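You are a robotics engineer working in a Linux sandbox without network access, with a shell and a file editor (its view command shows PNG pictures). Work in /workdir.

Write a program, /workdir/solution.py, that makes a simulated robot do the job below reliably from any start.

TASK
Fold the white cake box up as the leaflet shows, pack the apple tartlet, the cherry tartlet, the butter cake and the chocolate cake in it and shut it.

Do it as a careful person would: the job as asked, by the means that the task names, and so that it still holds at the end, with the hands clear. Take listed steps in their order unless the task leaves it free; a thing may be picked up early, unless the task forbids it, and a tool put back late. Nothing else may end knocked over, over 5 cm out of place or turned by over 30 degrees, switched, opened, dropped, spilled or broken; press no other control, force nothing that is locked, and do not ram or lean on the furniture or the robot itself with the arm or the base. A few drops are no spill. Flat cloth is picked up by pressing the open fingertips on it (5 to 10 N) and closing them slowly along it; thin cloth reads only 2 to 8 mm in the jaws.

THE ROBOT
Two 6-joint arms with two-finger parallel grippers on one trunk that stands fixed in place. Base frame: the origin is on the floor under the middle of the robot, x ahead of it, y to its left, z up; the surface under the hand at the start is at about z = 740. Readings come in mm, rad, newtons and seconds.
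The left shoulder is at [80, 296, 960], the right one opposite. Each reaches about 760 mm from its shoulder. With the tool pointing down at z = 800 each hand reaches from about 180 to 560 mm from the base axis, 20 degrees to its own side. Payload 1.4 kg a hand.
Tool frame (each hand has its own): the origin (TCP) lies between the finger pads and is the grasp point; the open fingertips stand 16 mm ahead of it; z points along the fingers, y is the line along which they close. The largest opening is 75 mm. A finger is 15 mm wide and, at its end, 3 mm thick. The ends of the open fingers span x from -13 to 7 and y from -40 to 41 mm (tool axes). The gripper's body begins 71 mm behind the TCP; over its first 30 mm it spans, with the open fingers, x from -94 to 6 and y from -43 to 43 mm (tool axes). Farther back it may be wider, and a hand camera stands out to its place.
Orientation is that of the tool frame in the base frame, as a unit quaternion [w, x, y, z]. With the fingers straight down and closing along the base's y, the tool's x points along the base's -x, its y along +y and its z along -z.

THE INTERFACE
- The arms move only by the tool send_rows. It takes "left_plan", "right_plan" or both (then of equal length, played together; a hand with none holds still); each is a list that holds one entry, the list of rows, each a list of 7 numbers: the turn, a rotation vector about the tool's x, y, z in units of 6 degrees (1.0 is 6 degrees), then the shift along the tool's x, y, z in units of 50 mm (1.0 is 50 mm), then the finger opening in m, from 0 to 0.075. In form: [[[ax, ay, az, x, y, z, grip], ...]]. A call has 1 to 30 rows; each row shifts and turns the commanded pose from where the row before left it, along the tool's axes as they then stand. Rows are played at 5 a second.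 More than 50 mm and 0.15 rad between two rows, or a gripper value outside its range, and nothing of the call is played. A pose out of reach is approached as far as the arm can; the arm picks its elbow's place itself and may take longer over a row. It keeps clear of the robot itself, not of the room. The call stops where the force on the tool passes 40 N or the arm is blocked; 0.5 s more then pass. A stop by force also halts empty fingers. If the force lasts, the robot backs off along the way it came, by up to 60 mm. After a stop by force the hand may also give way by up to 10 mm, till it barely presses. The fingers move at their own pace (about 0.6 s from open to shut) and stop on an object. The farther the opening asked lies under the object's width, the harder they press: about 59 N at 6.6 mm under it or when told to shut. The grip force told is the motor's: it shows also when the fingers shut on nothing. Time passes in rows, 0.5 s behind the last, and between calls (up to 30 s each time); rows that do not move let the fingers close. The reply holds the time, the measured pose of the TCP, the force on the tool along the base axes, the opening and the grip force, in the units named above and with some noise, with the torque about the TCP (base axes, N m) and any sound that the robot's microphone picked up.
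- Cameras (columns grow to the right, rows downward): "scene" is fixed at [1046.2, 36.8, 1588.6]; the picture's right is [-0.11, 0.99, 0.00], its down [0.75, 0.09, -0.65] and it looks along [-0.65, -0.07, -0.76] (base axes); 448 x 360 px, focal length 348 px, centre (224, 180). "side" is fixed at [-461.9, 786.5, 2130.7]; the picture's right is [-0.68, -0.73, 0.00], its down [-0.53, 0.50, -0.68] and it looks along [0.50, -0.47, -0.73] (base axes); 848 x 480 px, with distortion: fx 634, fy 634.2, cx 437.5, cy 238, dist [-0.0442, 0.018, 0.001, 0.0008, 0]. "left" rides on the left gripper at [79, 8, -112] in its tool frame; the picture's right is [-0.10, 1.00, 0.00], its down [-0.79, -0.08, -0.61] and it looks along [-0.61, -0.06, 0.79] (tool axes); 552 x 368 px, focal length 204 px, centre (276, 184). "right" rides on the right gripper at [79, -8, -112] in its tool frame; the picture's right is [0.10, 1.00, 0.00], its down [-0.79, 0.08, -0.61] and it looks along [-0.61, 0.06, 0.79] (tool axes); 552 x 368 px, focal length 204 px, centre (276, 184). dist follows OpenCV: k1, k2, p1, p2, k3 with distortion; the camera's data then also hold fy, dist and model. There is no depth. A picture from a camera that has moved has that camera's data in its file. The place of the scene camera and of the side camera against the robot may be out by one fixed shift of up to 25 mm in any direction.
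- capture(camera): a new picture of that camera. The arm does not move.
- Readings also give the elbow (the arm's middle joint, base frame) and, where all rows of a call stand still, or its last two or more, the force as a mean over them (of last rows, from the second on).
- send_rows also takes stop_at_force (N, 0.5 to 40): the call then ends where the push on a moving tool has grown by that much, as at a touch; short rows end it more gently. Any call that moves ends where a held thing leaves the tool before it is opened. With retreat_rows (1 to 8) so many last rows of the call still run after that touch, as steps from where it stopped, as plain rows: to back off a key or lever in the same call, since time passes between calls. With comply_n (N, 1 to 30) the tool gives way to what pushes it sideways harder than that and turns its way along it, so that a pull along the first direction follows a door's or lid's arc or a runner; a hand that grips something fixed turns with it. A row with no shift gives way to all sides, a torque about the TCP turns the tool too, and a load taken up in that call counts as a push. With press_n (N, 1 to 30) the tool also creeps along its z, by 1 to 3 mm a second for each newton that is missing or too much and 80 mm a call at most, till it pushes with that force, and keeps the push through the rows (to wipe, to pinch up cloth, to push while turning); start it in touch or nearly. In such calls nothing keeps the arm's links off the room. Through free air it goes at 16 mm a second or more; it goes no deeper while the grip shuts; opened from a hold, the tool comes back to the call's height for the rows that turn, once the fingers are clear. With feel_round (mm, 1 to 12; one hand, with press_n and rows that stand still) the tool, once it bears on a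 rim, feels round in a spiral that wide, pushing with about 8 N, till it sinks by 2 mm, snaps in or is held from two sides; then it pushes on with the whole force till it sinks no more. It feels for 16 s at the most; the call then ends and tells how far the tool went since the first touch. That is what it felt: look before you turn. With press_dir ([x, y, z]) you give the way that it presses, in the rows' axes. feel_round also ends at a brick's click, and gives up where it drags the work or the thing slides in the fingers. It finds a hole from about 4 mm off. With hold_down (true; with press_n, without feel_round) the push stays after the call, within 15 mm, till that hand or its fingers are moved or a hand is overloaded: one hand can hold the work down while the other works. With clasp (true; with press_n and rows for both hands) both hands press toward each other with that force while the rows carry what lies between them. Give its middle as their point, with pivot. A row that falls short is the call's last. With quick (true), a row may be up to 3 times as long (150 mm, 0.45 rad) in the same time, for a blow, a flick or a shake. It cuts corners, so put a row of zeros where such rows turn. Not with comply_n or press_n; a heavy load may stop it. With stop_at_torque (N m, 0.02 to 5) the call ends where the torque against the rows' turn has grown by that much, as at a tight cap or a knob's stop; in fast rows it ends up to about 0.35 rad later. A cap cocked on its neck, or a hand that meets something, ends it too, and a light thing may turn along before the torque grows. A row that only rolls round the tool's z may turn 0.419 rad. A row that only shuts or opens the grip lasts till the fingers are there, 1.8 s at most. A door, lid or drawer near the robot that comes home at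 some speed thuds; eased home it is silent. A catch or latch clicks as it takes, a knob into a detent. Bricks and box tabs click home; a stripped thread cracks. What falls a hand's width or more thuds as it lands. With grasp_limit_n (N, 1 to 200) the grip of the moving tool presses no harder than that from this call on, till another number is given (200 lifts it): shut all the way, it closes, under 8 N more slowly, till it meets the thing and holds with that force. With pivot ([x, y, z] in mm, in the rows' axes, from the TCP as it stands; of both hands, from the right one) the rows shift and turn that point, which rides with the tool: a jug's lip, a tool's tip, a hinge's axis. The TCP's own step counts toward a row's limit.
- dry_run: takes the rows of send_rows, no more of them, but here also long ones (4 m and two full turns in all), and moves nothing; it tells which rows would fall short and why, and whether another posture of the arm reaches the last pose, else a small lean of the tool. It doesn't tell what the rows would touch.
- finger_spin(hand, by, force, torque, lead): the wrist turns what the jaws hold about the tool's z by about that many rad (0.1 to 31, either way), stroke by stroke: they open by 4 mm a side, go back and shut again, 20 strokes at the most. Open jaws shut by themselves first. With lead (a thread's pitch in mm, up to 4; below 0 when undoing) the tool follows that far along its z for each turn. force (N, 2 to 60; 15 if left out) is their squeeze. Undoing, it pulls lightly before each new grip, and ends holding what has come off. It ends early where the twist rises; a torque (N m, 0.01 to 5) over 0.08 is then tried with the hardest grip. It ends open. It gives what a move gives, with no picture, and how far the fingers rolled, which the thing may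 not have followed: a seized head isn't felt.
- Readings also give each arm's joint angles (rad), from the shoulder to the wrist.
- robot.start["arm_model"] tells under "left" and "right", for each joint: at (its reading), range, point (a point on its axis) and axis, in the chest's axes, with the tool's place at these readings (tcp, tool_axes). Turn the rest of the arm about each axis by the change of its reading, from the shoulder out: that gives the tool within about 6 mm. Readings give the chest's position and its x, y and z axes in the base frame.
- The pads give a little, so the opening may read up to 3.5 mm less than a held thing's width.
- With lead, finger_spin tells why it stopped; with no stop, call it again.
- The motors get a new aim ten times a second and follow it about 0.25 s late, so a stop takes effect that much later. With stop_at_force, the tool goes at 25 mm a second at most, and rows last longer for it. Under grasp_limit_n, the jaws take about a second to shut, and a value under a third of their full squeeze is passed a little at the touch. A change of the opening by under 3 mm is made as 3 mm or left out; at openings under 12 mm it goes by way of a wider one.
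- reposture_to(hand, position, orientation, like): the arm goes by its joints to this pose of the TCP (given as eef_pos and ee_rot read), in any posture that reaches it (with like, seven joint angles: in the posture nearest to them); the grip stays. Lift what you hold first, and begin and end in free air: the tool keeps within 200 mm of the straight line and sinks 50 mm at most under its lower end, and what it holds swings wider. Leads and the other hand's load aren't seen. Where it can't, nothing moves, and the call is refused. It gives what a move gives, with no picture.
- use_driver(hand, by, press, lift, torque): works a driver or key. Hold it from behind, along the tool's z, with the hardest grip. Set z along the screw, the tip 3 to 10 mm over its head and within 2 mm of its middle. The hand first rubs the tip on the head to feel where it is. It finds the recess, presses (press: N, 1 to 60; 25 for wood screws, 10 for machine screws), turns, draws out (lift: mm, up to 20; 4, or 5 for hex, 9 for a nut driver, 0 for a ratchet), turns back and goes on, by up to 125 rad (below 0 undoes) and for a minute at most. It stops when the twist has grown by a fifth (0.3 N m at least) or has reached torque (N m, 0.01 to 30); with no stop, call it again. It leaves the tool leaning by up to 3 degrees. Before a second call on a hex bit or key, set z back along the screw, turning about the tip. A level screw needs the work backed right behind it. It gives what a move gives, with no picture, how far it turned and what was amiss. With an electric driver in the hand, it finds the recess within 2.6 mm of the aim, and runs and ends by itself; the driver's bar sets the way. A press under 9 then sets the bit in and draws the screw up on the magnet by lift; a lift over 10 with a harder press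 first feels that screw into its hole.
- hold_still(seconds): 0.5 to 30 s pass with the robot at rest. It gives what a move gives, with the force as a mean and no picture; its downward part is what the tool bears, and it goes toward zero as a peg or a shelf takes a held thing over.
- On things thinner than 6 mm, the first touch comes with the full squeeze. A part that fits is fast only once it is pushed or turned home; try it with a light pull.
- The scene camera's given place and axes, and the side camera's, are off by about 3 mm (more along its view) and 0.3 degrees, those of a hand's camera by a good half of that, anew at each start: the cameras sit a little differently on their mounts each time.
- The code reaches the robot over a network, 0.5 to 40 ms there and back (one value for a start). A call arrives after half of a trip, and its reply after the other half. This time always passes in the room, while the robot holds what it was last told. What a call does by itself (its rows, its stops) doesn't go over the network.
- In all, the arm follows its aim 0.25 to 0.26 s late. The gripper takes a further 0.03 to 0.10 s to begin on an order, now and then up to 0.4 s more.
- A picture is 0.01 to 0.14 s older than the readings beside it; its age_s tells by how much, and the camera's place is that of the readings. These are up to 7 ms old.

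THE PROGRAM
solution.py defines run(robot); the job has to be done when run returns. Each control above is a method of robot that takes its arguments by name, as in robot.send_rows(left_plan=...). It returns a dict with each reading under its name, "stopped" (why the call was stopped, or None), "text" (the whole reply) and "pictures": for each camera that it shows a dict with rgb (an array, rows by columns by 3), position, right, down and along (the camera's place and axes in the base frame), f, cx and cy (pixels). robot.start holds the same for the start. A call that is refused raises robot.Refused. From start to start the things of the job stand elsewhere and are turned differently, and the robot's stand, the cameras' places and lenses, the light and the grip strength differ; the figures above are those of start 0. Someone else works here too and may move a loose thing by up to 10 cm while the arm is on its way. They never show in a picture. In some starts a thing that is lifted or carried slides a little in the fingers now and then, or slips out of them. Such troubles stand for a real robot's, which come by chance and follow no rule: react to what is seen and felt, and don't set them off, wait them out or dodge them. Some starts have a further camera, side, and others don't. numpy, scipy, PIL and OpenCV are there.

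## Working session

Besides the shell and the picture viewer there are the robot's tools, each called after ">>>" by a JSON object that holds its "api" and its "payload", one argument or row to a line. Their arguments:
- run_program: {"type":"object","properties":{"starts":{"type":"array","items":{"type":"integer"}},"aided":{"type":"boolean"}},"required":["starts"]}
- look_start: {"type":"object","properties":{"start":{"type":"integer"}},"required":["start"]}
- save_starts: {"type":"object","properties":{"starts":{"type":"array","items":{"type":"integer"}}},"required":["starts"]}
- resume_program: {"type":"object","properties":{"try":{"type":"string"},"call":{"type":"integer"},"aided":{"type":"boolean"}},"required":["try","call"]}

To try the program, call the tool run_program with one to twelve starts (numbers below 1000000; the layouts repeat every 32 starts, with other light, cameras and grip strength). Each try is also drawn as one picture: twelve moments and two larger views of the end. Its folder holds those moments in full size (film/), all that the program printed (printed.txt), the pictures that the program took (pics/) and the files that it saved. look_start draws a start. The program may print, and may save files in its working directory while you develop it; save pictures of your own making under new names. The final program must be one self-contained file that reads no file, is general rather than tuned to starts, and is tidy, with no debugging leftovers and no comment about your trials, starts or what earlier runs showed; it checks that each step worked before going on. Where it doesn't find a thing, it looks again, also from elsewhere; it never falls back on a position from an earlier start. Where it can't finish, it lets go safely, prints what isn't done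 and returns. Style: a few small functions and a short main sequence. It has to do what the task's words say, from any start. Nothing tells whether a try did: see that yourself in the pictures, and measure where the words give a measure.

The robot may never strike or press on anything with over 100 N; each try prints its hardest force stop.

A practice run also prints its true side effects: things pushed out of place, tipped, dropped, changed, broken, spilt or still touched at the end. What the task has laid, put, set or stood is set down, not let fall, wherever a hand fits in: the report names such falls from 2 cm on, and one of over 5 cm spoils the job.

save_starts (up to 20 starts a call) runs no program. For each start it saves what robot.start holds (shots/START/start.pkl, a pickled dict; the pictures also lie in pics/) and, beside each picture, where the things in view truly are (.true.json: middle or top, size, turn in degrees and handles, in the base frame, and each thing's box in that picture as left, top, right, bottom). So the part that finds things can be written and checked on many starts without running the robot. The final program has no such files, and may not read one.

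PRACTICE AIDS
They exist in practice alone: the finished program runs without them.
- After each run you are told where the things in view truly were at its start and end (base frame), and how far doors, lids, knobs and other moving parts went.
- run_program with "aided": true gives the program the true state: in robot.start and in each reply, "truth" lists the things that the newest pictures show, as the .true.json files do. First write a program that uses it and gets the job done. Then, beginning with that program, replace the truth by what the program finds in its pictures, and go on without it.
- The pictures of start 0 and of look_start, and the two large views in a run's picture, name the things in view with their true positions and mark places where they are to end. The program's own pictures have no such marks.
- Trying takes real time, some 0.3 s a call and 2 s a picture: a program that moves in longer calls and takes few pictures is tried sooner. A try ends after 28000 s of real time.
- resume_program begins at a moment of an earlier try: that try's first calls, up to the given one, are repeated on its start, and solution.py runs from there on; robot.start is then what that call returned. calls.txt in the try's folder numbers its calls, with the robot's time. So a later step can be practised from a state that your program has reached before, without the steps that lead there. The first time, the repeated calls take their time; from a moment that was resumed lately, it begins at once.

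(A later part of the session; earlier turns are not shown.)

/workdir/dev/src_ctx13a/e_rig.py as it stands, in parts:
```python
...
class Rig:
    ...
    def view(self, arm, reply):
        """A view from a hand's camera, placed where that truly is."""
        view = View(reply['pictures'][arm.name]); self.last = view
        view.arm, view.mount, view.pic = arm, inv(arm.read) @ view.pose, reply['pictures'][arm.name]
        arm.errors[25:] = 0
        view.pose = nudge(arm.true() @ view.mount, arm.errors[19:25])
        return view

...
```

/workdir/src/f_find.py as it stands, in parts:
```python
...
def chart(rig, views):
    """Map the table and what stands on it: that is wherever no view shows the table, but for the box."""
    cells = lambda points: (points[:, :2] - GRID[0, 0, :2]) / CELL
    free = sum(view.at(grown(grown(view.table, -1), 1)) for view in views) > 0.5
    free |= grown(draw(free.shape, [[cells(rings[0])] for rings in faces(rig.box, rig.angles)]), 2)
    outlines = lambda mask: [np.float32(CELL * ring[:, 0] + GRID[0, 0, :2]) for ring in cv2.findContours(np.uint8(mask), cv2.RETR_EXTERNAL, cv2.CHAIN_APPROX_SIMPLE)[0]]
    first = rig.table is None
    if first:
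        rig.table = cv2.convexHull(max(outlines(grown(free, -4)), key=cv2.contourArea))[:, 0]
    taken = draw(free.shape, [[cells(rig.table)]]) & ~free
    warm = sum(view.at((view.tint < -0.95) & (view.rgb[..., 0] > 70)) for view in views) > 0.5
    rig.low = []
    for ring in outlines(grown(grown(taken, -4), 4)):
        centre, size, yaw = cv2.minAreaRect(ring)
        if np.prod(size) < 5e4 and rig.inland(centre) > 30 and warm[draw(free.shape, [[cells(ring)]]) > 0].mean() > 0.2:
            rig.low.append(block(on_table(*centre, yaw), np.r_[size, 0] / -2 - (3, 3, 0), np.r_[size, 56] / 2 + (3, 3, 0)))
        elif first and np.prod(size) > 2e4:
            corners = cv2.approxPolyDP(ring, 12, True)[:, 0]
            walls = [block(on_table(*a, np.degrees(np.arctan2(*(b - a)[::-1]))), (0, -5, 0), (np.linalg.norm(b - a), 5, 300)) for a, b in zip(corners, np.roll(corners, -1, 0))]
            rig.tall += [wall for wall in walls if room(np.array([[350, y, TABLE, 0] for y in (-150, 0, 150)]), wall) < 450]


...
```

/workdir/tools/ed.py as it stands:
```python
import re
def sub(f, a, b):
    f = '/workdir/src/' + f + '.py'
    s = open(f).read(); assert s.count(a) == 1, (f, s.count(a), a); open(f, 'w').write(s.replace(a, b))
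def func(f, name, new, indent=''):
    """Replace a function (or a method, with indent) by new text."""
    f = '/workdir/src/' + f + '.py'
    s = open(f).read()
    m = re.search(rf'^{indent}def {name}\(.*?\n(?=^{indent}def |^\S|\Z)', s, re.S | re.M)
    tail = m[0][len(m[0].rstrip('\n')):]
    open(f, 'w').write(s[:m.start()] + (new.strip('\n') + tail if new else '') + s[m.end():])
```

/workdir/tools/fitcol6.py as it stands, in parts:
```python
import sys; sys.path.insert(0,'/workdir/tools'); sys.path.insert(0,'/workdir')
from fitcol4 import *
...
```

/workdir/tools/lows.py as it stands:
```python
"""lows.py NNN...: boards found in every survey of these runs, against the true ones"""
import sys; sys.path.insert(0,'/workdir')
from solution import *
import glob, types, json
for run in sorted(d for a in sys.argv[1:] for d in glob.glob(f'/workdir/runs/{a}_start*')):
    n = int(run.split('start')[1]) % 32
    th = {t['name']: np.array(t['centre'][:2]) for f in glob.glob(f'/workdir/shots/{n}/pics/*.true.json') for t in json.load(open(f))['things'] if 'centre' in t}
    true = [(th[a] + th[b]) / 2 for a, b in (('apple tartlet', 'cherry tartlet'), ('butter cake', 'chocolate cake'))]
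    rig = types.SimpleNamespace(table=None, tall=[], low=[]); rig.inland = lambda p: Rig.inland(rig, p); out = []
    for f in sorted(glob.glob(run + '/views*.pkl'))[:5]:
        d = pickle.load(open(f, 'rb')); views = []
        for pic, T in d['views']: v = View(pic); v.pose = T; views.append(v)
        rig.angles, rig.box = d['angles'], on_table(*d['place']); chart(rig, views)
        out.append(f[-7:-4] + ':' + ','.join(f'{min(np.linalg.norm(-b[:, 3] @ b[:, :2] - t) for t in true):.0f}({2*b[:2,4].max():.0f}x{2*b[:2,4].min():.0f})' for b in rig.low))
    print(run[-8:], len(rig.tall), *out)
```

```bash
cd /workdir && cat src/i_pack.py src/j_shut.py; cat dev/main.py; cat tools/b2.sh
```

```text
BERTHS = [(-35, 31, 21), (35, 31, 21), (-35, -28, 21), (35, -28, 21)]
CAKE = np.array([(17 * np.cos(a), 17 * np.sin(a), -9) for a in np.radians(range(0, 360, 60))])


def packed(rig):
    """The tops of the cakes that are in the box, in its frame, and of those still to be set. Till all are in, one that is off its berth has to move first."""
    tops = np.array(spot_cakes(rig))
    local = apply(inv(rig.box), tops)
    inside = np.all(np.abs(local[:, :2]) < (78, 62), 1)
    done = inside if inside.all() else cdist(local, BERTHS).min(1) < 16
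    return list(local[done]), [*tops[inside & ~done], *tops[~inside]]


def cake_blocks(tops):
    return [block(on_table(*top[:2], yaw), (-24, -14, 0), (24, 14, top[2] - TABLE)) for top in tops for yaw in (0, 60, 120)]


def gripping(arm, top, lean, width, scene):
    """Ways for the fingers to stand on either side of a cake, leaned that much about the line along which they close."""
    for yaw in range(-105, 106, 15):
        T = tool_at(top - (15 - lean / 12) * Z, arm.leaning(top, lean, yaw, yaw), TIP + (lean / 4.5 - 5) * X)
        yield arm, abs(yaw) / 40, [(pose(up * Z) @ T, width, scene) for up in (TABLE + 78 - top[2], 25, 0)], top


def packing(rig, inside, outside, least):
    """For each cake outside: what stands round it, the way to take it, and the way to set it in the box with the same lean."""
    inside, scene, boards, plans = [apply(rig.box, top) for top in inside], rig.scene(['floor']), rig.low, []
    for k, top in enumerate(outside):
        rig.low, ways = cake_blocks(inside + outside[k + 1:]), []
        berths = [berth for berth in apply(rig.box, BERTHS) if all(np.linalg.norm((berth - other)[:2]) > 42 for other in inside)]
        for arm, lean in itertools.product(rig.arms, (0, 10, 20, 28, 35, 42)):
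            for score, take in rig.ranked(gripping(arm, top, lean, 75, scene))[:1]:
                sets = ((arm, cost + n / 2, *rest) for n, berth in enumerate(berths) for _, cost, *rest in gripping(arm, berth, lean, 60, scene))
                ways += [(min(score, 12) + 2 * other - lean / 10, take, put) for other, put in rig.ranked(sets, least=least)[:1]]
        if ways:
            plans.append((rig.low, *max(ways, key=lambda way: way[0])[1:]))
            inside.append(plans[-1][2][3])
    rig.low = boards
    return len(plans) == len(outside) and plans


def cake_near(view, top):
    seen = min((seen for *_, seen in view.cakes(top)), key=lambda seen: np.linalg.norm(seen - top), default=top + 99); log('  cake off', seen - top)
    if np.linalg.norm(seen - top) > 28:
        raise Trouble('a cake is not where it was')
    return seen


def take(rig, option):
    """Come over a cake, look where it is, feel how high it stands, grip it lightly and lift it."""
    arm, _, ((above, *_), _, (T, *_)), top = option
    rig.make_room(rig.other(arm))
    rig.travel(arm, above, 75)
    rig.go(arm, pose(32 * Z) @ T, step=10)
    view = rig.snap(arm); note_cake(rig, view, top)
    seen, presses = cake_near(view, top), np.r_[np.zeros(9), 2, 4, 6, 7, 7]
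    rig.move(arm, [pose(seen - top + up * Z) @ T for up in (32, 32, 32, 26, 20, 14, 9, 5, 1, -2, -3, -3, -3, -3)], push=np.outer(presses, -Z))
    fingers = arm.balls(arm.q, arm.width)[0]
    seen = cake_near(view, np.r_[seen[:2], np.min(fingers[:, 2] - fingers[:, 3]) + CAKE_HEIGHT]); log('  felt top', seen[2] - top[2])
    T = pose(seen - top + Z) @ T
    rig.move(arm, [pose(up * Z) @ T for up in (0, 2, 4, 2, 0, 0)]); peek(rig, 'round', arm)
    rig.move(arm, [T] * 4, 42, grasp_limit_n=4); peek(rig, 'gripped', arm)
    if rig.reply[arm.name + '_grip_force'] < 1.3 or arm.width > 58:
        raise Trouble('missed a cake')
    arm.load, arm.source = np.c_[apply(inv(T), seen + CAKE), np.full(len(CAKE), 9)], T
    rig.go(arm, pose((seen - top) * (1, 1, 0)) @ above, step=8); peek(rig, 'lifted', arm)


def carry(rig, arm, T):
    """Take a cake straight across if that way is free."""
    way = arm.joints(np.array(line(arm.true(arm.aim), T, 20)))
    if rig.margin(arm, way, arm.width, rig.scene(), rig.body(rig.other(arm))).min() > 0:
        rig.go(arm, T, step=20)
    else:
        rig.travel(arm, T)


def set_down(rig, arm, T):
    rig.move(arm, [pose(up * Z) @ T for up in (54, 47, 40, 33, 26, 19, 12, 7, 3, 1, 0, -1)]); peek(rig, 'set', arm)
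    arm.load = NO_LOAD
    rig.move(arm, [T] * 3 + line(T, pose(60 * Z) @ T, 8), 60, grasp_limit_n=200); peek(rig, 'left', arm)


def pack(rig, _):
    """Set each cake that is still outside on a free part of the box's floor, and count them again."""
    inside, outside = packed(rig)
    plans = arrange(rig, 'pack the cakes', lambda least: packing(rig, inside, outside, least), [(390, 0, -75), (400, 0, -15)])
    box, boards = rig.box, rig.low
    for rig.low, grasp, (arm, _, stations, berth) in plans:
        log('plan pack', arm.name, grasp[3].round(), apply(inv(box), berth).round(), 'lean', np.degrees(np.arccos(-stations[0][0][2, 2])))
        take(rig, grasp)
        carry(rig, arm, rig.box @ inv(box) @ stations[0][0])
        rig.look(arm); peek(rig, 'over', arm)
        set_down(rig, arm, rig.box @ inv(box) @ stations[-1][0]); log('   cakes', true_cakes(rig))
    rig.low = boards
    rig.angles['cakes'] = len(packed(rig)[0])


LID = 'back', 'lid', 'flap', 'right wing', 'left wing', 'right back ear', 'left back ear'
BEAK = turn(X, 45) @ np.c_[Y, X, -Z]
CUP, POKE = 50, 26  # How far from their creases the lid and the flap are pushed.
FED = {'back': 87, 'lid': 66, 'flap': 102}, {'lid': 83}


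def cupping(state, lean, flip, spare=0):
    """The open hand with one fingertip on the lid and, once that is well over, the other behind the back wall: pose, opening, lever."""
    F = panel_poses(np.eye(4), state)['lid']
    over, angle = np.interp(state['back'] + state['lid'], (95, 130), (0, 1)), np.radians(max(state['lid'], 55))
    lever, span = 118 + over * (CUP - 118), (CUP * np.sin(angle) + 2, CUP * np.cos(angle) + 15)
    R = turn(X, -np.degrees(np.arctan2(span[1], span[0] + over * spare))) @ facing(Y, -Z, lean, flip)
    width = min(np.hypot(*span) + spare, 75)
    return tool_at(apply(F, [0, 120.7 + lever, -SKIN - 5 * abs(R[2, 0])]), R, TIP - flip * width / 2 * Y), width, lever


def shutting(rig, lids, flaps):
    """Ways to bring the lid over and down."""
    states = lids + flaps[::3]
    scenes = {k: rig.scene(LID, **states[k]) for k in np.linspace(0, len(states) - 1, 8).astype(int)}
    for arm, lean, flip in itertools.product(rig.arms, (0, -12, 12, -24, 24), (1, -1)):
        stations = [(*cupping(states[k], lean, flip, 28 * (k < len(lids)))[:2], scenes[k]) for k in scenes]
        stations = [(pose([0, 30, up]) @ stations[0][0], *stations[0][1:]) for up in (45, 0)] + stations
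        yield arm, abs(lean) / 3, [(rig.box @ T, *rest) for T, *rest in stations], (lean, flip)


def poking(state, rest):
    """The shut fingers, set steeper than they rest, with their foremost corner against the flap."""
    F = panel_poses(np.eye(4), state)['flap']
    return tool_at(apply(F, [0, 259 + POKE, -SKIN]), rest[:3, :3] @ turn(Y, -20), [6, 0, 16])


def tucking(rig, lids, flaps):
    """Ways for the shut fingers to lie on the front wall while the lid comes over, and then to push the flap in."""
    scenes = [rig.scene(DOUBLE, **state) for state in lids[::5]]
    for arm, swivel in itertools.product(rig.arms, (0, 10, -10, 20, -20)):
        T = tool_at([0, -70.5, 48], turn(Z, swivel) @ BEAK, [-10, 0, 10])
        stations = [(pose([0, -20, 40]) @ T, scenes[0])] + [(pose(6 * Z) @ T, scene) for scene in scenes]
        stations += [(pose([0, -20, 45]) @ poking(flaps[0], T), scenes[-1])]
        stations += [(poking(state, T), rig.scene(('lid', 'flap', *DOUBLE), **state)) for state in flaps[::5]]
        yield arm, abs(swivel) / 4, [(rig.box @ T, 0, scene) for T, scene in stations], T


def bring_over(rig, arm, style, lids):
    """Push the back wall up and the lid over, with as much force as the fingertip turns out to need, and set the other behind the wall."""
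    start, more = cupping(lids[0], *style, 28)[0], 0
    steer(rig, arm, [(pose([0, y, z]) @ start, NO_PUSH, 75) for y, z in ((30, 30), (30, 15), (30, 0), (20, 0), (10, 0))])
    for part in [*np.array_split(lids, 4), lids[-1:]]:
        rows = []
        for state in part:
            T, width, lever = cupping(state, *style, 28)
            normal = panel_poses(np.eye(4), state)['lid'][:3, 2]
            moment = 200 * min(1, 0.2 + (state['back'] + state['lid'] - lids[0]['back'] - lids[0]['lid']) / 40)
            rows.append((T, (moment / (lever + 47 * (state['back'] < 90)) + more) * normal, width))
        steer(rig, arm, rows)
        more = np.clip(more + 0.6 * arm.lag(rig.box[:3, :3] @ normal), -2, 3); log('   more', more)
    peek(rig, 'over', arm)
    steer(rig, arm, [(T, rows[-1][1], width) for T, width, _ in (cupping(state, *style, spare) for spare in (20, 13, 8, 4, 0, 0))])
    rig.angles = state; peek(rig, 'cupped', arm)


def rim_height(rig, arm):
    """Look how the lid stands, and tell how high its front edge is."""
    if not rig.search(arm, ['lid', 'flap'], []):
        raise Trouble('the lid is not to be seen')
    return apply(panel_poses(np.eye(4), rig.angles)['lid'], 259 * Y)[2]


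def feed_in(rig, arm, style, helper, rest):
    """One hand pushes the flap in while the other lowers the lid, till the flap is behind the front wall."""
    sent = rig.angles['lid']
    rig.travel(helper, rig.box @ pose([0, -20, 45]) @ poking(rig.angles, rest))
    rim_height(rig, helper)
    seen, B, more = rig.angles, rig.box[:3, :3], np.zeros(3)
    ahead, states = np.clip(sent - seen['lid'], -6, 6), sweep(seen, *FED, step=3)
    steer(rig, helper, [(pose([0, -by, 2.5 * by]) @ poking(seen, rest), NO_PUSH) for by in (14, 10, 7, 4, 2)]); peek(rig, 'touch', helper)

    def rows(state, fade=1, off=0):
        frames = panel_poses(np.eye(4), state)
        poke = 175 / POKE * (state['flap'] - seen['flap']) / (max(105, seen['flap'] / KEEPS) - seen['flap']) * frames['flap'][:3, 2] + more
        push = np.interp(state['flap'] + state['lid'], (0, 156, 174), (2, 2, 5.5)) * frames['lid'][:3, 2]
        T, width, _ = cupping({'back': 90, 'lid': state['back'] + state['lid'] - 90 + ahead}, *style)
        return ((rig.box @ T, width, B @ [0, min(push[1], -0.7 * fade * poke[1]), push[2]]),
                (rig.box @ pose([0, -off, 0]) @ poking(state, rest), 0, fade * B @ poke))

    def play(steps):
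        rig.together({hand: tuple(zip(*column)) for hand, column in zip((arm, helper), zip(*steps))})

    for n, part in enumerate(np.array_split(states, 7) + [states[-1:] * 2] * 4):
        play([rows(state) for state in part])
        rig.angles = part[-1]; peek(rig, f'flap {more}', helper)
        if n >= 6 and rim_height(rig, helper) < 79:
            break
        more += [0, *(0.5 * helper.lag(B @ way) for way in (Y, Z))] if n < 6 else [0, 0.7, -0.7]
    else:
        raise Trouble('the flap does not go in')
    play([rows(states[-1], fade, off) for fade, off in ((0.6, 0), (0.3, 2), (0, 5), (0, 12), (0, 20), (0, 30))]); peek(rig, 'out', helper)


def shut(rig, _):
    """Bring the lid over while the box is held by its front wall, feed the flap in and press the lid home."""
    lids = sweep({'lid': 0, **rig.angles}, {'back': 90, 'lid': max(8, rig.angles.get('lid', 0))}, {'lid': 58}, step=4)
    flaps = sweep(lids[-1], *FED, step=3)
    plan = lambda least: best_pair(rig, shutting(rig, lids, flaps), lambda _: tucking(rig, lids, flaps), least)
    (arm, _, stations, style), (helper, _, posts, rest) = arrange(rig, 'shut the lid', plan, [(390, 0, 0), (460, 0, 0)])
    rig.make_room(arm)
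    rig.travel(helper, *posts[0][:2])
    rig.look(helper)
    steer(rig, helper, [(pose(up * Z) @ rest, NO_PUSH) for up in (30, 20, 12, 6, 2)] + [(rest, -force * Z) for force in (2, 5, 8, 10)]); peek(rig, 'holding', helper)
    rig.travel(arm, *stations[0][:2])
    bring_over(rig, arm, style, lids)
    steer(rig, helper, [(rest, -5 * Z)] + [(pose([0, y, z]) @ rest, NO_PUSH) for y, z in ((0, 0), (0, 5), (-15, 8), (-30, 8), (-45, 8))])
    feed_in(rig, arm, style, helper, rest)
    T = pose([0, 16, 2]) @ rest
    rig.go(helper, rig.box @ pose([0, -45, 45]) @ T)
    steer(rig, helper, [(pose([0, y, z]) @ T, -force * Z) for y, z, force in (
        (-20, 45, 0), (0, 45, 0), (0, 35, 0), (0, 26, 1), (0, 18, 3), (0, 10, 4), (0, 4, 5), (0, 0, 7), (0, 0, 12))]); peek(rig, 'home', helper)
    rig.go(arm, backed(arm.true(arm.aim), 50), 75)
    rig.wait(8)
    steer(rig, helper, [(pose(z * Z) @ T, -force * Z) for z, force in ((0, 8), (0, 4), (0, 0), (5, 0), (15, 0), (30, 0), (50, 0))]); peek(rig, 'shut', helper)
    rig.angles.update(back=88, lid=93, flap=86)
    survey(rig, LID[:3])
def run(robot):
    work(Rig(Count(robot)), STEPS)
#!/bin/bash
cd /workdir; cat src/[a-k]_*.py src/dbg.py "$@" > solution.py; python3 -c "import solution"
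```

```bash
cd /workdir && python3 - <<'E'
import sys; sys.path.insert(0,'/workdir/tools')
from ed import *
sub('f_find', "(view.tint < -0.95) & (view.rgb[..., 0] > 70)", "(view.tint < -0.66) & (view.rgb[..., 0] > 70)")
E
tools/b2.sh dev/main.py && time python3 tools/lows.py 057 053
```

```text
3_start1 6 024:3(170x102),12(162x90) 143:2(177x103),9(178x102) 456:4(179x106),502(76x50),9(178x102) 615:3(179x104),12(178x102)
_start10 4 026:9(182x100),6(170x93) 467:414(52x39),3(186x104),10(181x100) 541:3(186x104),12(182x97) 575:442(294x150),1(186x99),559(114x94),453(99x54),12(179x99) 704:2(184x104),12(181x96)
_start11 3 024:12(162x95),15(169x95) 148:10(179x98),17(180x95) 469:12(183x85),17(178x96) 628:12(182x86),16(176x95)
_start12 2 024:4(167x97),7(172x101) 066:674(102x81),9(186x97),11(177x104) 090:671(106x84),8(184x98),10(176x102) 115:668(92x85),10(183x97),8(177x101) 140:668(87x87),9(183x99),7(176x101)
_start13 2 025:4(169x90),10(169x98) 467:3(180x100),6(176x99) 633:1(180x99),6(176x100)
3_start2 1 024:6(170x90),6(174x65)
3_start3 2 024:8(178x100),8(175x89) 454:5(181x106),177(42x38),454(166x110),3(183x101) 526:7(180x103),4(182x101) 560:7(178x103),4(180x102) 593:8(180x106),4(183x102)
3_start4 7 024:7(185x96),9(153x90)
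3_start6 3 024:10(180x103),5(181x102) 422:5(182x106),5(180x102) 500:6(184x104),6(180x102) 618:6(184x105),5(181x101)
3_start7 3 024:507(321x71),11(176x84),2(167x90) 092:5(181x101),4(181x101) 225:2(182x104),5(181x97) 247:6(184x115),149(52x40),4(180x97) 292:3(182x107),5(181x98)
3_start8 3 023:12(140x104),10(170x101) 250:6(181x108),5(185x102) 475:5(181x104),5(185x100) 630:5(181x104),6(186x101)
3_start9 3 025:19(181x94),4(180x103) 292:9(180x109),2(172x103) 415:7(184x110),3(177x100) 436:7(180x107),2(175x101) 613:496(44x40),5(184x109),1(172x101)
start112 6 024:15(169x80),5(152x98) 392:7(174x100),10(178x102) 404:7(171x101),9(179x102) 416:7(171x98),8(177x101) 428:7(171x101),9(179x99)
start145 5 024:10(189x105),12(182x81) 449:5(184x104),6(184x97) 464:5(186x103),5(183x98) 477:4(187x105),6(184x97) 489:2(193x105),5(182x98),419(241x106)
start178 6 023:5(158x95),17(162x90) 316:4(183x103),16(175x97) 373:5(182x102),16(176x97) 428:4(177x102),17(173x96) 486:9(182x98),18(173x96)
start211 3 025:9(166x91),6(167x98) 434:6(177x99),1(180x99) 599:5(178x100),2(178x98)
start245 4 023:11(156x92),6(171x101) 057:6(183x100),8(173x99) 421:22(184x136),6(175x103) 433:30(192x150),6(177x102) 445:21(187x135),6(177x102)
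start278 4 023:11(174x97),8(184x87) 484:8(188x108),13(183x100) 639:9(184x105),12(182x101)
start314 4 024:10(171x79),3(171x97) 398:4(179x101),6(185x100) 560:4(180x100),6(184x99)
start348 2 023:17(157x99),12(174x66) 231:28(186x118),19(174x99) 328:32(189x99),19(172x100) 391:29(194x97),19(180x100) 425:31(192x98),22(171x103)
start383 5 025:8(165x93),5(164x89) 102:3(182x97),12(181x101) 126:2(182x97),12(182x100) 374:2(182x95),11(183x99) 409:3(182x96),10(181x100)
start386 1 024:6(162x86),9(167x61) 275:5(176x102),7(177x93) 468:5(178x103),6(178x95) 617:4(177x102),7(179x98) 682:3(178x102),7(179x99)
_start46 2 025:11(129x92),4(167x73) 307:21(179x97),14(175x100) 379:21(180x102),12(180x100) 430:19(176x103),11(180x101) 473:21(180x101),11(180x101)
_start79 3 023:10(175x83),4(170x90) 305:9(182x102),5(174x94) 488:8(182x98),7(179x99) 500:7(182x97),6(178x102) 515:10(183x99),8(178x98)
real	0m11.611s
user	0m11.594s
sys	0m0.821s
```

```bash
cd /workdir && cat tools/dry.py | head -80; (time python3 tools/dry.py) 2>&1 | tail -45
```

```text
"""Run solution.run without physics: python3 tools/dry.py [-v] [-see] layouts...   (-see: with drawn pictures and the real vision code)"""
import sys, time, pickle, json, glob, os, io, contextlib
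os.environ['OMP_NUM_THREADS'] = os.environ['OPENBLAS_NUM_THREADS'] = '1'
sys.path.insert(0, '/workdir')
import numpy as np, cv2, solution as S
cv2.setNumThreads(0)
from multiprocessing import Pool
CHARTS = pickle.load(open('/workdir/shots/charts.pkl', 'rb'))
V, SEE = '-v' in sys.argv, '-see' in sys.argv
NAMES = 'apple tartlet', 'cherry tartlet', 'butter cake', 'chocolate cake'
class Fake:
    Refused = Exception
    def __init__(self, n):
        self.n, self.start = n, pickle.load(open(f'/workdir/shots/{n}/start.pkl', 'rb'))
        self.start['truth'] = [t for f in glob.glob(f'/workdir/shots/{n}/pics/*.true.json') for t in json.load(open(f))['things']]
        th = {t['name']: t for t in self.start['truth']}; b = th['white cake box']
        self.place = np.array([*b['centre'][:2], b['yaw']]); self.cakes = [np.array(th[k]['centre']) for k in NAMES]
        self.t = 0; self.pics = 0; self.held = None
    def hold_still(self, seconds): self.t += seconds; return {}
    def hear(self, *a): pass
    def capture(self, camera):
        rig = Fake.rig; self.pics += 1
        arm = {a.name: a for a in rig.arms}.get(camera, rig.arms[0]); p = dict(self.start['pictures'][arm.name])
        mount = S.inv(S.Arm(self.start, arm.name).read) @ S.View(p).pose; C = arm.read @ mount
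        p.update(position=C[:3, 3], right=C[:3, 0], down=C[:3, 1], along=C[:3, 2])
        v = S.View(p); v.pose = arm.true() @ mount; img = np.zeros_like(p['rgb']); img[:] = 105, 130, 165
        for b in CHARTS[self.n % 32][2]:
            T = S.inv(np.r_[b[:, :4], [[0, 0, 0, 1]]]); img[S.draw(v.shape, [[v.pixels(S.apply(T, (b[:, 4] - 4) * [[1, 1, -.5], [1, -1, -.5], [-1, -1, -.5], [-1, 1, -.5]]))]]) > 0] = 190, 130, 70
        img[v.silhouette(rig.box if rig.table is not None else S.on_table(*self.place), rig.angles) > 0] = 190
        for c in self.cakes:
            a = np.linspace(0, 6.28, 30); P = np.vstack([c + np.c_[25.5 * np.cos(a), 25.5 * np.sin(a), 0 * a + z] for z in (-9, 9)])
            if S.apply(S.inv(v.pose), P)[:, 2].min() > 30: cv2.fillPoly(img, [cv2.convexHull(np.int32(v.pixels(P) * 8))], (110, 45, 20), shift=3)
        p['rgb'] = img
        return {'pictures': {camera: p}}
def play(self, plans, **o):
    r = getattr(self.robot, 'r', self.robot); Fake.rig = self
    for arm, steps in plans.items():
        for q, g, p in steps:
            if arm.slack(q) < -8: raise S.Trouble(f'out of reach {arm.name} {np.degrees(q).round()} ' + '<'.join(f.name for f in __import__('traceback').extract_stack()[::-1][2:6]))
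            q = np.clip(q, *arm.range.T)
            arm.aim = arm.q = q; arm.beyond = q + arm.give(q, p); arm.grip = g; arm.width = max(g, 2.2)
            if o.get('grasp_limit_n', 99) < 9 and g < 45 and not r.held:
                d = [np.linalg.norm(c - arm.true()[:3, 3]) for c in r.cakes]
                if min(d) < 20: r.held = arm, int(np.argmin(d)), S.apply(S.inv(arm.true()), r.cakes[int(np.argmin(d))])
            if r.held and r.held[0] is arm:
                r.cakes[r.held[1]] = S.apply(arm.true(), r.held[2]); arm.width = max(g, 50)
                if g > 52: r.held = None
        arm.read = arm.chain(arm.q)
    r.t += 0.2 * len(steps) + 0.5; self.reply = {'left_grip_force': 3, 'right_grip_force': 3}; self.clicks += 2
    return True
S.Rig.play = play
S.Rig.hear = lambda *a: None
real_chart = S.chart
def chart(rig, views):
    if SEE: real_chart(rig, views)
    r = getattr(rig.robot, 'r', rig.robot); rig.table, tall, rig.low = CHARTS[r.n % 32]
    rig.tall = [b for b in tall if S.room(np.array([[350, 0, 800, 0]]), [b]) < 480 and -b[:, :3].T[0] @ b[:, 3] > 330]
S.chart = chart
real_inspect = S.inspect
def inspect(rig, *loose):
    a = rig.angles[loose[0]]
    rig.angles[loose[0]] = 10 if a == 5 else min(a, 96)
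    if 'ear' in loose[-1]: rig.angles.update(dict.fromkeys(loose[1:], EAR))
    real_inspect(rig, *loose)
S.inspect = inspect
EAR = float(os.environ.get('EAR', -2))
if not SEE:
    class Blind: fitted = True
    S.Rig.look = lambda *a, **k: Blind
    def search(rig, arm, loose, *a): rig.doubt.update(dict.fromkeys(loose, 1)); return Blind
    S.Rig.search = search
    def survey(rig, *a):
        r = getattr(rig.robot, 'r', rig.robot); r.t += 25; r.pics += 4
        if rig.table is None: rig.place = r.place
        Fake.rig = rig; rig.reply = {}; rig.clear()
        chart(rig, []); rig.lost = False
    S.survey = survey
    def snap(rig, arm):
        r = getattr(rig.robot, 'r', rig.robot)
        class V: cakes = staticmethod(lambda p: [(1, -k, c + 9 * S.Z) for k, c in enumerate(r.cakes) if np.linalg.norm(c - p) < 100])
0: ok sim 1167s cpu 15s moves 8
1: ok sim 1080s cpu 13s moves 6
2: ok sim 1073s cpu 13s moves 6
3: ok sim 1086s cpu 15s moves 7
4: ok sim 1145s cpu 13s moves 9
5: ok sim 1065s cpu 12s moves 5
6: ok sim 1067s cpu 12s moves 5
7: ok sim 1094s cpu 12s moves 6
8: ok sim 1101s cpu 14s moves 7
9: ok sim 1077s cpu 15s moves 7
10: ok sim 1066s cpu 11s moves 5
11: ok sim 1114s cpu 11s moves 5
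12: ok sim 1098s cpu 13s moves 8
13: ok sim 1089s cpu 12s moves 5
14: ok sim 1099s cpu 11s moves 6
15: ok sim 1121s cpu 17s moves 9
16: ok sim 1110s cpu 15s moves 7
17: ok sim 1103s cpu 16s moves 7
18: ok sim 1153s cpu 12s moves 6
19: ok sim 1068s cpu 13s moves 5
20: ok sim 1060s cpu 12s moves 5
21: ok sim 1085s cpu 11s moves 5
22: ok sim 1111s cpu 18s moves 11
23: ok sim 1087s cpu 12s moves 5
24: ok sim 1088s cpu 11s moves 5
25: ok sim 1103s cpu 12s moves 6
26: ok sim 1057s cpu 10s moves 5
27: ok sim 1119s cpu 14s moves 7
28: ok sim 1098s cpu 11s moves 5
29: ok sim 1093s cpu 13s moves 6
30: ok sim 1095s cpu 15s moves 7
31: ok sim 1136s cpu 16s moves 7

real	3m37.771s
user	6m57.642s
sys	0m2.115s
```

>>> {"api": "run_program", "payload": {
  "starts": [416,453,494,527,562,596,629,663,696,729,764,799],
  "aided": true
}}

```text
start 416: the program ran to its end; ended at 1015 s after 354 calls; force stops 0; side effects: none; picture: runs/058_start416/film.png
truly, at the start (base frame, mm): white cake box middle [377.0, 157.0, 741.0], turned -110.0 degrees; apple tartlet middle [441.0, 354.0, 757.0], turned 62.0 degrees; white cake box inside top [379.0, 157.0, 743.0], turned -110.0 degrees; cherry tartlet middle [365.0, 395.0, 757.0], turned 102.0 degrees; butter cake middle [371.0, -107.0, 757.0], turned -88.0 degrees; chocolate cake middle [389.0, -191.0, 757.0], turned -48.0 degrees; white cake box right side middle [339.0, 54.0, 741.0], turned to 0.0 degrees (shut 90.0, open 0.0); white cake box right front ear middle [245.0, 89.0, 741.0], turned to -0.0 degrees (shut 90.0, open 0.0); white cake box right back ear middle [430.0, 20.0, 741.0], turned to 0.0 degrees (shut 90.0, open 0.0); white cake box left front ear middle [322.0, 295.0, 741.0], turned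 to -0.0 degrees (shut 90.0, open 0.0); white cake box front wall middle [286.0, 191.0, 741.0], turned to -0.0 degrees (shut 90.0, open 0.0); cake board middle [380.0, -149.0, 744.0], turned -168.0 degrees; white cake box wall top middle [260.0, 201.0, 741.0], turned to -0.0 degrees (shut 90.0, open 0.0); white cake box inner wall middle [236.0, 210.0, 741.0], turned to 0.0 degrees (shut 90.0, open 0.0); white cake box left side middle [416.0, 261.0, 741.0], turned to 0.0 degrees (shut 90.0, open 0.0); tartlet board middle [403.0, 375.0, 744.0], turned 62.0 degrees
truly, at the end (base frame, mm): white cake box middle [472.0, 70.0, 742.0], turned -81.0 degrees; apple tartlet middle [441.0, 354.0, 757.0], turned 62.0 degrees; white cake box inside top [474.0, 70.0, 743.0], turned -81.0 degrees; cherry tartlet middle [365.0, 395.0, 757.0], turned 102.0 degrees; butter cake middle [371.0, -107.0, 757.0], turned -88.0 degrees; chocolate cake middle [389.0, -191.0, 757.0], turned -48.0 degrees; tartlet board middle [403.0, 375.0, 744.0], turned 62.0 degrees; white cake box left front ear middle [392.0, 117.0, 767.0], turned to 89.0 degrees (shut 90.0, open 0.0); cake board middle [380.0, -149.0, 744.0], turned -168.0 degrees; white cake box left side middle [458.0, 157.0, 765.0], turned to 86.4 degrees (shut 90.0, open 0.0); white cake box inner wall middle [328.0, 47.0, 769.0], turned to 0.3 degrees (shut 90.0, open 0.0); white cake box wall top middle [352.0, 51.0, 759.0], turned to 1.4 degrees (shut 90.0, open 0.0); white cake box front wall middle [377.0, 55.0, 750.0], turned to 20.6 degrees (shut 90.0, open 0.0); white cake box left back ear middle [531.0, 142.0, 767.0], turned to 91.9 degrees (shut 90.0, open 0.0); white cake box right front ear middle [408.0, -1.0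, 767.0], turned to 82.2 degrees (shut 90.0, open 0.0); white cake box right side middle [486.0, -17.0, 765.0], turned to 85.2 degrees (shut 90.0, open 0.0)
truly, parts that move: white cake box right side turns from 90 (shut) to 0 (open) degrees: 0 at the start, 0 to 143.8 on the way, 85.2 at the end; white cake box right front ear turns from 90 (shut) to 0 (open) degrees: -0 at the start, -21.5 to 142.6 on the way, 82.2 at the end; white cake box right back ear turns from 90 (shut) to 0 (open) degrees: 0 at the start, -21.5 to 151.3 on the way, 88.9 at the end; white cake box left front ear turns from 90 (shut) to 0 (open) degrees: -0 at the start, -26.7 to 152.8 on the way, 89 at the end; white cake box front wall turns from 90 (shut) to 0 (open) degrees: -0 at the start, -2.8 to 41.6 on the way, 20.6 at the end; white cake box wall top turns from 90 (shut) to 0 (open) degrees: -0 at the start, -0 to 4.7 on the way, 1.4 at the end; white cake box inner wall turns from 90 (shut) to 0 (open) degrees: 0 at the start, 0 to 1.5 on the way, 0.3 at the end; white cake box left side turns from 90 (shut) to 0 (open) degrees: 0 at the start, 0 to 145.8 on the way, 86.4 at the end
Not done: close front tabs
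Not done: pry right wing
Not done: pry left wing
Not done: bend right wing
Not done: bend left wing
Not done: fold flap flap
Not done: pack cakes
Not done: shut lid

start 453: the program ran to its end; ended at 1692 s after 758 calls; force stops 0; side effects: none; picture: runs/058_start453/film.png
truly, at the start (base frame, mm): white cake box middle [402.0, 20.0, 741.0], turned -111.0 degrees; apple tartlet middle [459.0, 272.0, 757.0], turned -11.0 degrees; white cake box inside top [403.0, 20.0, 743.0], turned -111.0 degrees; cherry tartlet middle [475.0, 356.0, 757.0], turned 29.0 degrees; butter cake middle [408.0, -265.0, 757.0], turned 178.0 degrees; chocolate cake middle [323.0, -277.0, 757.0], turned -142.0 degrees; white cake box right side middle [362.0, -83.0, 741.0], turned to 0.0 degrees (shut 90.0, open 0.0); white cake box right front ear middle [269.0, -47.0, 741.0], turned to -0.0 degrees (shut 90.0, open 0.0); white cake box right back ear middle [453.0, -117.0, 741.0], turned to 0.0 degrees (shut 90.0, open 0.0); white cake box left front ear middle [348.0, 159.0, 741.0], turned to -0.0 degrees (shut 90.0, open 0.0); white cake box wall top middle [285.0, 65.0, 741.0], turned to -0.0 degrees (shut 90.0, open 0.0); white cake box front wall middle [311.0, 55.0, 741.0], turned to -0.0 degrees (shut 90.0, open 0.0); white cake box inner wall middle [261.0, 74.0, 741.0], turned to 0.0 degrees (shut 90.0, open 0.0); cake board middle [365.0, -271.0, 744.0], turned 98.0 degrees; white cake box left side middle [441.0, 123.0, 741.0], turned to 0.0 degrees (shut 90.0, open 0.0); white cake box back wall middle [493.0, -15.0, 741.0], turned to -0.0 degrees (shut 90.0, open 0.0)
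truly, at the end (base frame, mm): white cake box middle [458.0, -10.0, 741.0], turned -172.0 degrees; apple tartlet middle [499.0, -35.0, 752.0], turned -105.0 degrees; white cake box inside top [458.0, -12.0, 743.0], turned -172.0 degrees; cherry tartlet middle [422.0, 15.0, 752.0], turned -57.0 degrees; butter cake middle [426.0, -49.0, 752.0], turned 121.0 degrees; chocolate cake middle [487.0, 26.0, 752.0], turned -95.0 degrees; cake board middle [366.0, -271.0, 744.0], turned 98.0 degrees; tartlet board middle [467.0, 314.0, 744.0], turned -11.0 degrees; white cake box right back ear middle [408.0, -89.0, 765.0], turned to 89.4 degrees (shut 90.0, open 0.0); white cake box right front ear middle [391.0, 52.0, 765.0], turned to 89.6 degrees (shut 90.0, open 0.0); white cake box wall top middle [448.0, 60.0, 789.0], turned to 89.9 degrees (shut 90.0, open 0.0); white cake box front wall middle [447.0, 64.0, 765.0], turned to 89.4 degrees (shut 90.0, open 0.0); white cake box inner wall middle [448.0, 57.0, 765.0], turned to 89.3 degrees (shut 90.0, open 0.0); white cake box lid flap middle [449.0, 52.0, 766.0], turned to 86.3 degrees (shut 90.0, open 0.0); white cake box back wall middle [468.0, -84.0, 765.0], turned to 87.8 degrees (shut 90.0, open 0.0); white cake box right lid wing middle [377.0, -25.0, 769.0], turned to 90.9 degrees (shut 90.0, open 0.0)
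truly, parts that move: white cake box right side turns from 90 (shut) to 0 (open) degrees: 0 at the start, 0 to 145.2 on the way, 89.4 at the end; white cake box right front ear turns from 90 (shut) to 0 (open) degrees: -0 at the start, -25.2 to 155.3 on the way, 89.6 at the end; white cake box right back ear turns from 90 (shut) to 0 (open) degrees: 0 at the start, -25.2 to 156.3 on the way, 89.4 at the end; white cake box left front ear turns from 90 (shut) to 0 (open) degrees: -0 at the start, -10.3 to 155.1 on the way, 89.6 at the end; white cake box wall top turns from 90 (shut) to 0 (open) degrees: -0 at the start, -0.2 to 97.5 on the way, 89.9 at the end; white cake box front wall turns from 90 (shut) to 0 (open) degrees: -0 at the start, -0.9 to 90.8 on the way, 89.4 at the end; white cake box inner wall turns from 90 (shut) to 0 (open) degrees: 0 at the start, 0 to 109.6 on the way, 89.3 at the end; white cake box left side turns from 90 (shut) to 0 (open) degrees: 0 at the start, 0 to 139.4 on the way, 89.3 at the end

start 494: the program ran to its end; ended at 1002 s after 425 calls; force stops 0; side effects: none; picture: runs/058_start494/film.png
truly, at the start (base frame, mm): white cake box middle [416.0, 178.0, 741.0], turned -73.0 degrees; apple tartlet middle [404.0, 394.0, 757.0], turned 62.0 degrees; white cake box inside top [418.0, 179.0, 743.0], turned -73.0 degrees; cherry tartlet middle [328.0, 434.0, 757.0], turned 102.0 degrees; butter cake middle [415.0, -206.0, 757.0], turned 65.0 degrees; chocolate cake middle [437.0, -123.0, 757.0], turned 105.0 degrees; white cake box right front ear middle [354.0, 44.0, 741.0], turned to -0.0 degrees (shut 90.0, open 0.0); white cake box inner wall middle [272.0, 133.0, 741.0], turned to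 0.0 degrees (shut 90.0, open 0.0); white cake box wall top middle [297.0, 141.0, 741.0], turned to -0.0 degrees (shut 90.0, open 0.0); white cake box front wall middle [323.0, 149.0, 741.0], turned to -0.0 degrees (shut 90.0, open 0.0); white cake box right side middle [449.0, 73.0, 741.0], turned to 0.0 degrees (shut 90.0, open 0.0); cake board middle [426.0, -164.0, 744.0], turned -15.0 degrees; tartlet board middle [366.0, 414.0, 744.0], turned 62.0 degrees; white cake box left front ear middle [288.0, 254.0, 741.0], turned to -0.0 degrees (shut 90.0, open 0.0); white cake box right back ear middle [542.0, 103.0, 741.0], turned to 0.0 degrees (shut 90.0, open 0.0); white cake box left side middle [383.0, 284.0, 741.0], turned to 0.0 degrees (shut 90.0, open 0.0)
truly, at the end (base frame, mm): white cake box middle [393.0, 112.0, 742.0], turned -39.0 degrees; apple tartlet middle [404.0, 394.0, 757.0], turned 62.0 degrees; white cake box inside top [394.0, 113.0, 743.0], turned -39.0 degrees; cherry tartlet middle [328.0, 434.0, 757.0], turned 102.0 degrees; butter cake middle [415.0, -206.0, 757.0], turned 65.0 degrees; chocolate cake middle [437.0, -123.0, 757.0], turned 105.0 degrees; white cake box left side middle [324.0, 169.0, 765.0], turned to 82.3 degrees (shut 90.0, open 0.0); white cake box left back ear middle [390.0, 207.0, 768.0], turned to 89.3 degrees (shut 90.0, open 0.0); tartlet board middle [366.0, 414.0, 744.0], turned 62.0 degrees; white cake box left lid wing middle [439.0, 324.0, 742.0], turned to 1.1 degrees (shut 90.0, open 0.0); white cake box left front ear middle [301.0, 94.0, 769.0], turned to 86.8 degrees (shut 90.0, open 0.0); cake board middle [426.0, -164.0, 744.0], turned -15.0 degrees; white cake box back wall middle [456.0, 187.0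, 742.0], turned to 0.0 degrees (shut 90.0, open 0.0); white cake box lid middle [514.0, 259.0, 742.0], turned to -0.0 degrees (shut 90.0, open 0.0); white cake box front wall middle [332.0, 37.0, 750.0], turned to 22.0 degrees (shut 90.0, open 0.0); white cake box right back ear middle [490.0, 124.0, 771.0], turned to 89.2 degrees (shut 90.0, open 0.0)
truly, parts that move: white cake box right front ear turns from 90 (shut) to 0 (open) degrees: -0 at the start, -17.9 to 154.9 on the way, 90.4 at the end; white cake box inner wall turns from 90 (shut) to 0 (open) degrees: 0 at the start, 0 to 0.3 on the way, 0.2 at the end; white cake box wall top turns from 90 (shut) to 0 (open) degrees: -0 at the start, -0.2 to 1.1 on the way, 1 at the end; white cake box front wall turns from 90 (shut) to 0 (open) degrees: -0 at the start, -0.1 to 45.8 on the way, 22 at the end; white cake box right side turns from 90 (shut) to 0 (open) degrees: 0 at the start, 0 to 142.6 on the way, 75.8 at the end; white cake box left front ear turns from 90 (shut) to 0 (open) degrees: -0 at the start, -13.7 to 149.2 on the way, 86.8 at the end; white cake box right back ear turns from 90 (shut) to 0 (open) degrees: 0 at the start, -17.9 to 151.1 on the way, 89.2 at the end; white cake box left side turns from 90 (shut) to 0 (open) degrees: 0 at the start, 0 to 141.1 on the way, 82.3 at the end
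Not done: close front tabs
Not done: pry right wing
Not done: pry left wing
Not done: bend right wing
Not done: bend left wing
Not done: fold flap flap
Not done: pack cakes
Not done: shut lid

start 527: the program ran to its end; ended at 1662 s after 749 calls; force stops 0; side effects: none; picture: runs/058_start527/film.png
truly, at the start (base frame, mm): white cake box middle [325.0, 109.0, 741.0], turned -98.0 degrees; apple tartlet middle [424.0, 459.0, 757.0], turned 160.0 degrees; white cake box inside top [327.0, 109.0, 743.0], turned -98.0 degrees; cherry tartlet middle [394.0, 379.0, 757.0], turned -160.0 degrees; butter cake middle [312.0, -136.0, 757.0], turned -11.0 degrees; chocolate cake middle [398.0, -138.0, 757.0], turned 29.0 degrees; white cake box right side middle [310.0, 0.0, 741.0], turned to 0.0 degrees (shut 90.0, open 0.0); white cake box right front ear middle [211.0, 14.0, 741.0], turned to -0.0 degrees (shut 90.0, open 0.0); tartlet board middle [409.0, 419.0, 744.0], turned 160.0 degrees; white cake box right back ear middle [406.0, -14.0, 741.0], turned to 0.0 degrees (shut 90.0, open 0.0); cake board middle [355.0, -137.0, 744.0], turned -91.0 degrees; white cake box left side middle [341.0, 218.0, 741.0], turned to 0.0 degrees (shut 90.0, open 0.0); white cake box front wall middle [228.0, 123.0, 741.0], turned to -0.0 degrees (shut 90.0, open 0.0); white cake box left front ear middle [242.0, 232.0, 741.0], turned to -0.0 degrees (shut 90.0, open 0.0); white cake box wall top middle [202.0, 126.0, 741.0], turned to -0.0 degrees (shut 90.0, open 0.0); white cake box inner wall middle [176.0, 130.0, 741.0], turned to 0.0 degrees (shut 90.0, open 0.0)
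truly, at the end (base frame, mm): white cake box middle [417.0, 13.0, 741.0], turned -22.0 degrees; apple tartlet middle [397.0, 56.0, 752.0], turned 70.0 degrees; cherry tartlet middle [436.0, -25.0, 752.0], turned 87.0 degrees; chocolate cake middle [370.0, 5.0, 752.0], turned 62.0 degrees; tartlet board middle [409.0, 419.0, 744.0], turned 160.0 degrees; cake board middle [355.0, -137.0, 744.0], turned -91.0 degrees; white cake box left back ear middle [389.0, 101.0, 764.0], turned to 89.5 degrees (shut 90.0, open 0.0); white cake box wall top middle [390.0, -53.0, 788.0], turned to 92.0 degrees (shut 90.0, open 0.0); white cake box left lid wing middle [345.0, 47.0, 769.0], turned to 96.1 degrees (shut 90.0, open 0.0); white cake box left side middle [338.0, 45.0, 765.0], turned to 91.6 degrees (shut 90.0, open 0.0); white cake box front wall middle [388.0, -56.0, 765.0], turned to 89.4 degrees (shut 90.0, open 0.0); white cake box left front ear middle [337.0, -31.0, 764.0], turned to 89.6 degrees (shut 90.0, open 0.0); white cake box inner wall middle [391.0, -50.0, 765.0], turned to 88.3 degrees (shut 90.0, open 0.0); white cake box back wall middle [446.0, 82.0, 765.0], turned to 87.4 degrees (shut 90.0, open 0.0); white cake box lid flap middle [393.0, -46.0, 767.0], turned to 84.8 degrees (shut 90.0, open 0.0); white cake box right front ear middle [442.0, -75.0, 764.0], turned to 89.6 degrees (shut 90.0, open 0.0)
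truly, parts that move: white cake box right side turns from 90 (shut) to 0 (open) degrees: 0 at the start, 0 to 142.7 on the way, 91.5 at the end; white cake box right front ear turns from 90 (shut) to 0 (open) degrees: -0 at the start, -18.3 to 150.9 on the way, 89.6 at the end; white cake box right back ear turns from 90 (shut) to 0 (open) degrees: 0 at the start, -18.3 to 155.8 on the way, 89.5 at the end; white cake box left side turns from 90 (shut) to 0 (open) degrees: 0 at the start, 0 to 141.3 on the way, 91.6 at the end; white cake box front wall turns from 90 (shut) to 0 (open) degrees: -0 at the start, -0.1 to 92 on the way, 89.4 at the end; white cake box left front ear turns from 90 (shut) to 0 (open) degrees: -0 at the start, -14.2 to 148.7 on the way, 89.6 at the end; white cake box wall top turns from 90 (shut) to 0 (open) degrees: -0 at the start, -0.2 to 92.1 on the way, 92 at the end; white cake box inner wall turns from 90 (shut) to 0 (open) degrees: 0 at the start, 0 to 108.8 on the way, 88.3 at the end

start 562: the program ran to its end; ended at 1380 s after 630 calls; force stops 0; side effects: none; picture: runs/058_start562/film.png
truly, at the start (base frame, mm): white cake box middle [338.0, 122.0, 741.0], turned -99.0 degrees; apple tartlet middle [317.0, 435.0, 757.0], turned -167.0 degrees; white cake box inside top [340.0, 122.0, 743.0], turned -99.0 degrees; cherry tartlet middle [337.0, 352.0, 757.0], turned -127.0 degrees; butter cake middle [373.0, -150.0, 757.0], turned -115.0 degrees; chocolate cake middle [351.0, -233.0, 757.0], turned -75.0 degrees; white cake box left side middle [356.0, 231.0, 741.0], turned to 0.0 degrees (shut 90.0, open 0.0); white cake box right side middle [320.0, 13.0, 741.0], turned to 0.0 degrees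 (shut 90.0, open 0.0); white cake box right front ear middle [222.0, 30.0, 741.0], turned to -0.0 degrees (shut 90.0, open 0.0); white cake box left front ear middle [258.0, 247.0, 741.0], turned to -0.0 degrees (shut 90.0, open 0.0); tartlet board middle [327.0, 394.0, 744.0], turned -167.0 degrees; white cake box left back ear middle [452.0, 214.0, 741.0], turned to 0.0 degrees (shut 90.0, open 0.0); white cake box right back ear middle [416.0, -2.0, 741.0], turned to 0.0 degrees (shut 90.0, open 0.0); cake board middle [362.0, -191.0, 744.0], turned 165.0 degrees; white cake box front wall middle [242.0, 138.0, 741.0], turned to -0.0 degrees (shut 90.0, open 0.0); white cake box wall top middle [215.0, 143.0, 741.0], turned to -0.0 degrees (shut 90.0, open 0.0)
truly, at the end (base frame, mm): white cake box middle [470.0, -21.0, 741.0], turned 1.0 degrees; apple tartlet middle [433.0, 16.0, 752.0], turned 107.0 degrees; white cake box inside top [470.0, -19.0, 743.0], turned 1.0 degrees; cherry tartlet middle [505.0, -50.0, 752.0], turned -52.0 degrees; butter cake middle [434.0, -49.0, 752.0], turned -27.0 degrees; chocolate cake middle [504.0, 8.0, 752.0], turned 20.0 degrees; tartlet board middle [327.0, 394.0, 744.0], turned -167.0 degrees; cake board middle [362.0, -191.0, 744.0], turned 165.0 degrees; white cake box left front ear middle [414.0, -93.0, 764.0], turned to 89.6 degrees (shut 90.0, open 0.0); white cake box wall top middle [471.0, -92.0, 789.0], turned to 90.1 degrees (shut 90.0, open 0.0); white cake box front wall middle [471.0, -96.0, 765.0], turned to 89.4 degrees (shut 90.0, open 0.0); white cake box inner wall middle [470.0, -89.0, 765.0], turned to 89.6 degrees (shut 90.0, open 0.0); white cake box lid flap middle [470.0, -84.0, 763.0],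 turned to 83.8 degrees (shut 90.0, open 0.0); white cake box left side middle [384.0, -22.0, 765.0], turned to 91.6 degrees (shut 90.0, open 0.0); white cake box left back ear middle [409.0, 49.0, 764.0], turned to 89.5 degrees (shut 90.0, open 0.0); white cake box left lid wing middle [388.0, -17.0, 767.0], turned to 90.0 degrees (shut 90.0, open 0.0)
truly, parts that move: white cake box left side turns from 90 (shut) to 0 (open) degrees: 0 at the start, 0 to 142.6 on the way, 91.6 at the end; white cake box right side turns from 90 (shut) to 0 (open) degrees: 0 at the start, 0 to 142.5 on the way, 89.7 at the end; white cake box right front ear turns from 90 (shut) to 0 (open) degrees: -0 at the start, -17.7 to 155.9 on the way, 89.6 at the end; white cake box left front ear turns from 90 (shut) to 0 (open) degrees: -0 at the start, -18 to 153.9 on the way, 89.6 at the end; white cake box left back ear turns from 90 (shut) to 0 (open) degrees: 0 at the start, -18 to 151 on the way, 89.5 at the end; white cake box right back ear turns from 90 (shut) to 0 (open) degrees: 0 at the start, -17.7 to 156.1 on the way, 89.4 at the end; white cake box front wall turns from 90 (shut) to 0 (open) degrees: -0 at the start, -0 to 91.2 on the way, 89.4 at the end; white cake box wall top turns from 90 (shut) to 0 (open) degrees: -0 at the start, -0 to 97.6 on the way, 90.1 at the end

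start 596: the program ran to its end; ended at 1310 s after 604 calls; force stops 0; side effects: none; picture: runs/058_start596/film.png
truly, at the start (base frame, mm): white cake box middle [403.0, 38.0, 741.0], turned -104.0 degrees; apple tartlet middle [360.0, 291.0, 757.0], turned 1.0 degrees; white cake box inside top [405.0, 38.0, 743.0], turned -104.0 degrees; cherry tartlet middle [359.0, 377.0, 757.0], turned 41.0 degrees; butter cake middle [294.0, -331.0, 757.0], turned -6.0 degrees; chocolate cake middle [380.0, -324.0, 757.0], turned 34.0 degrees; white cake box left front ear middle [333.0, 169.0, 741.0], turned to -0.0 degrees (shut 90.0, open 0.0); white cake box right front ear middle [280.0, -44.0, 741.0], turned to -0.0 degrees (shut 90.0, open 0.0); white cake box wall top middle [282.0, 68.0, 741.0], turned to -0.0 degrees (shut 90.0, open 0.0); white cake box inner wall middle [257.0, 75.0, 741.0], turned to 0.0 degrees (shut 90.0, open 0.0); white cake box front wall middle [308.0, 62.0, 741.0], turned to -0.0 degrees (shut 90.0, open 0.0); white cake box left side middle [430.0, 145.0, 741.0], turned to 0.0 degrees (shut 90.0, open 0.0); white cake box right side middle [377.0, -69.0, 741.0], turned to 0.0 degrees (shut 90.0, open 0.0); tartlet board middle [359.0, 334.0, 744.0], turned 1.0 degrees; white cake box right back ear middle [471.0, -92.0, 741.0], turned to 0.0 degrees (shut 90.0, open 0.0); white cake box left back ear middle [524.0, 122.0, 741.0], turned to 0.0 degrees (shut 90.0, open 0.0)
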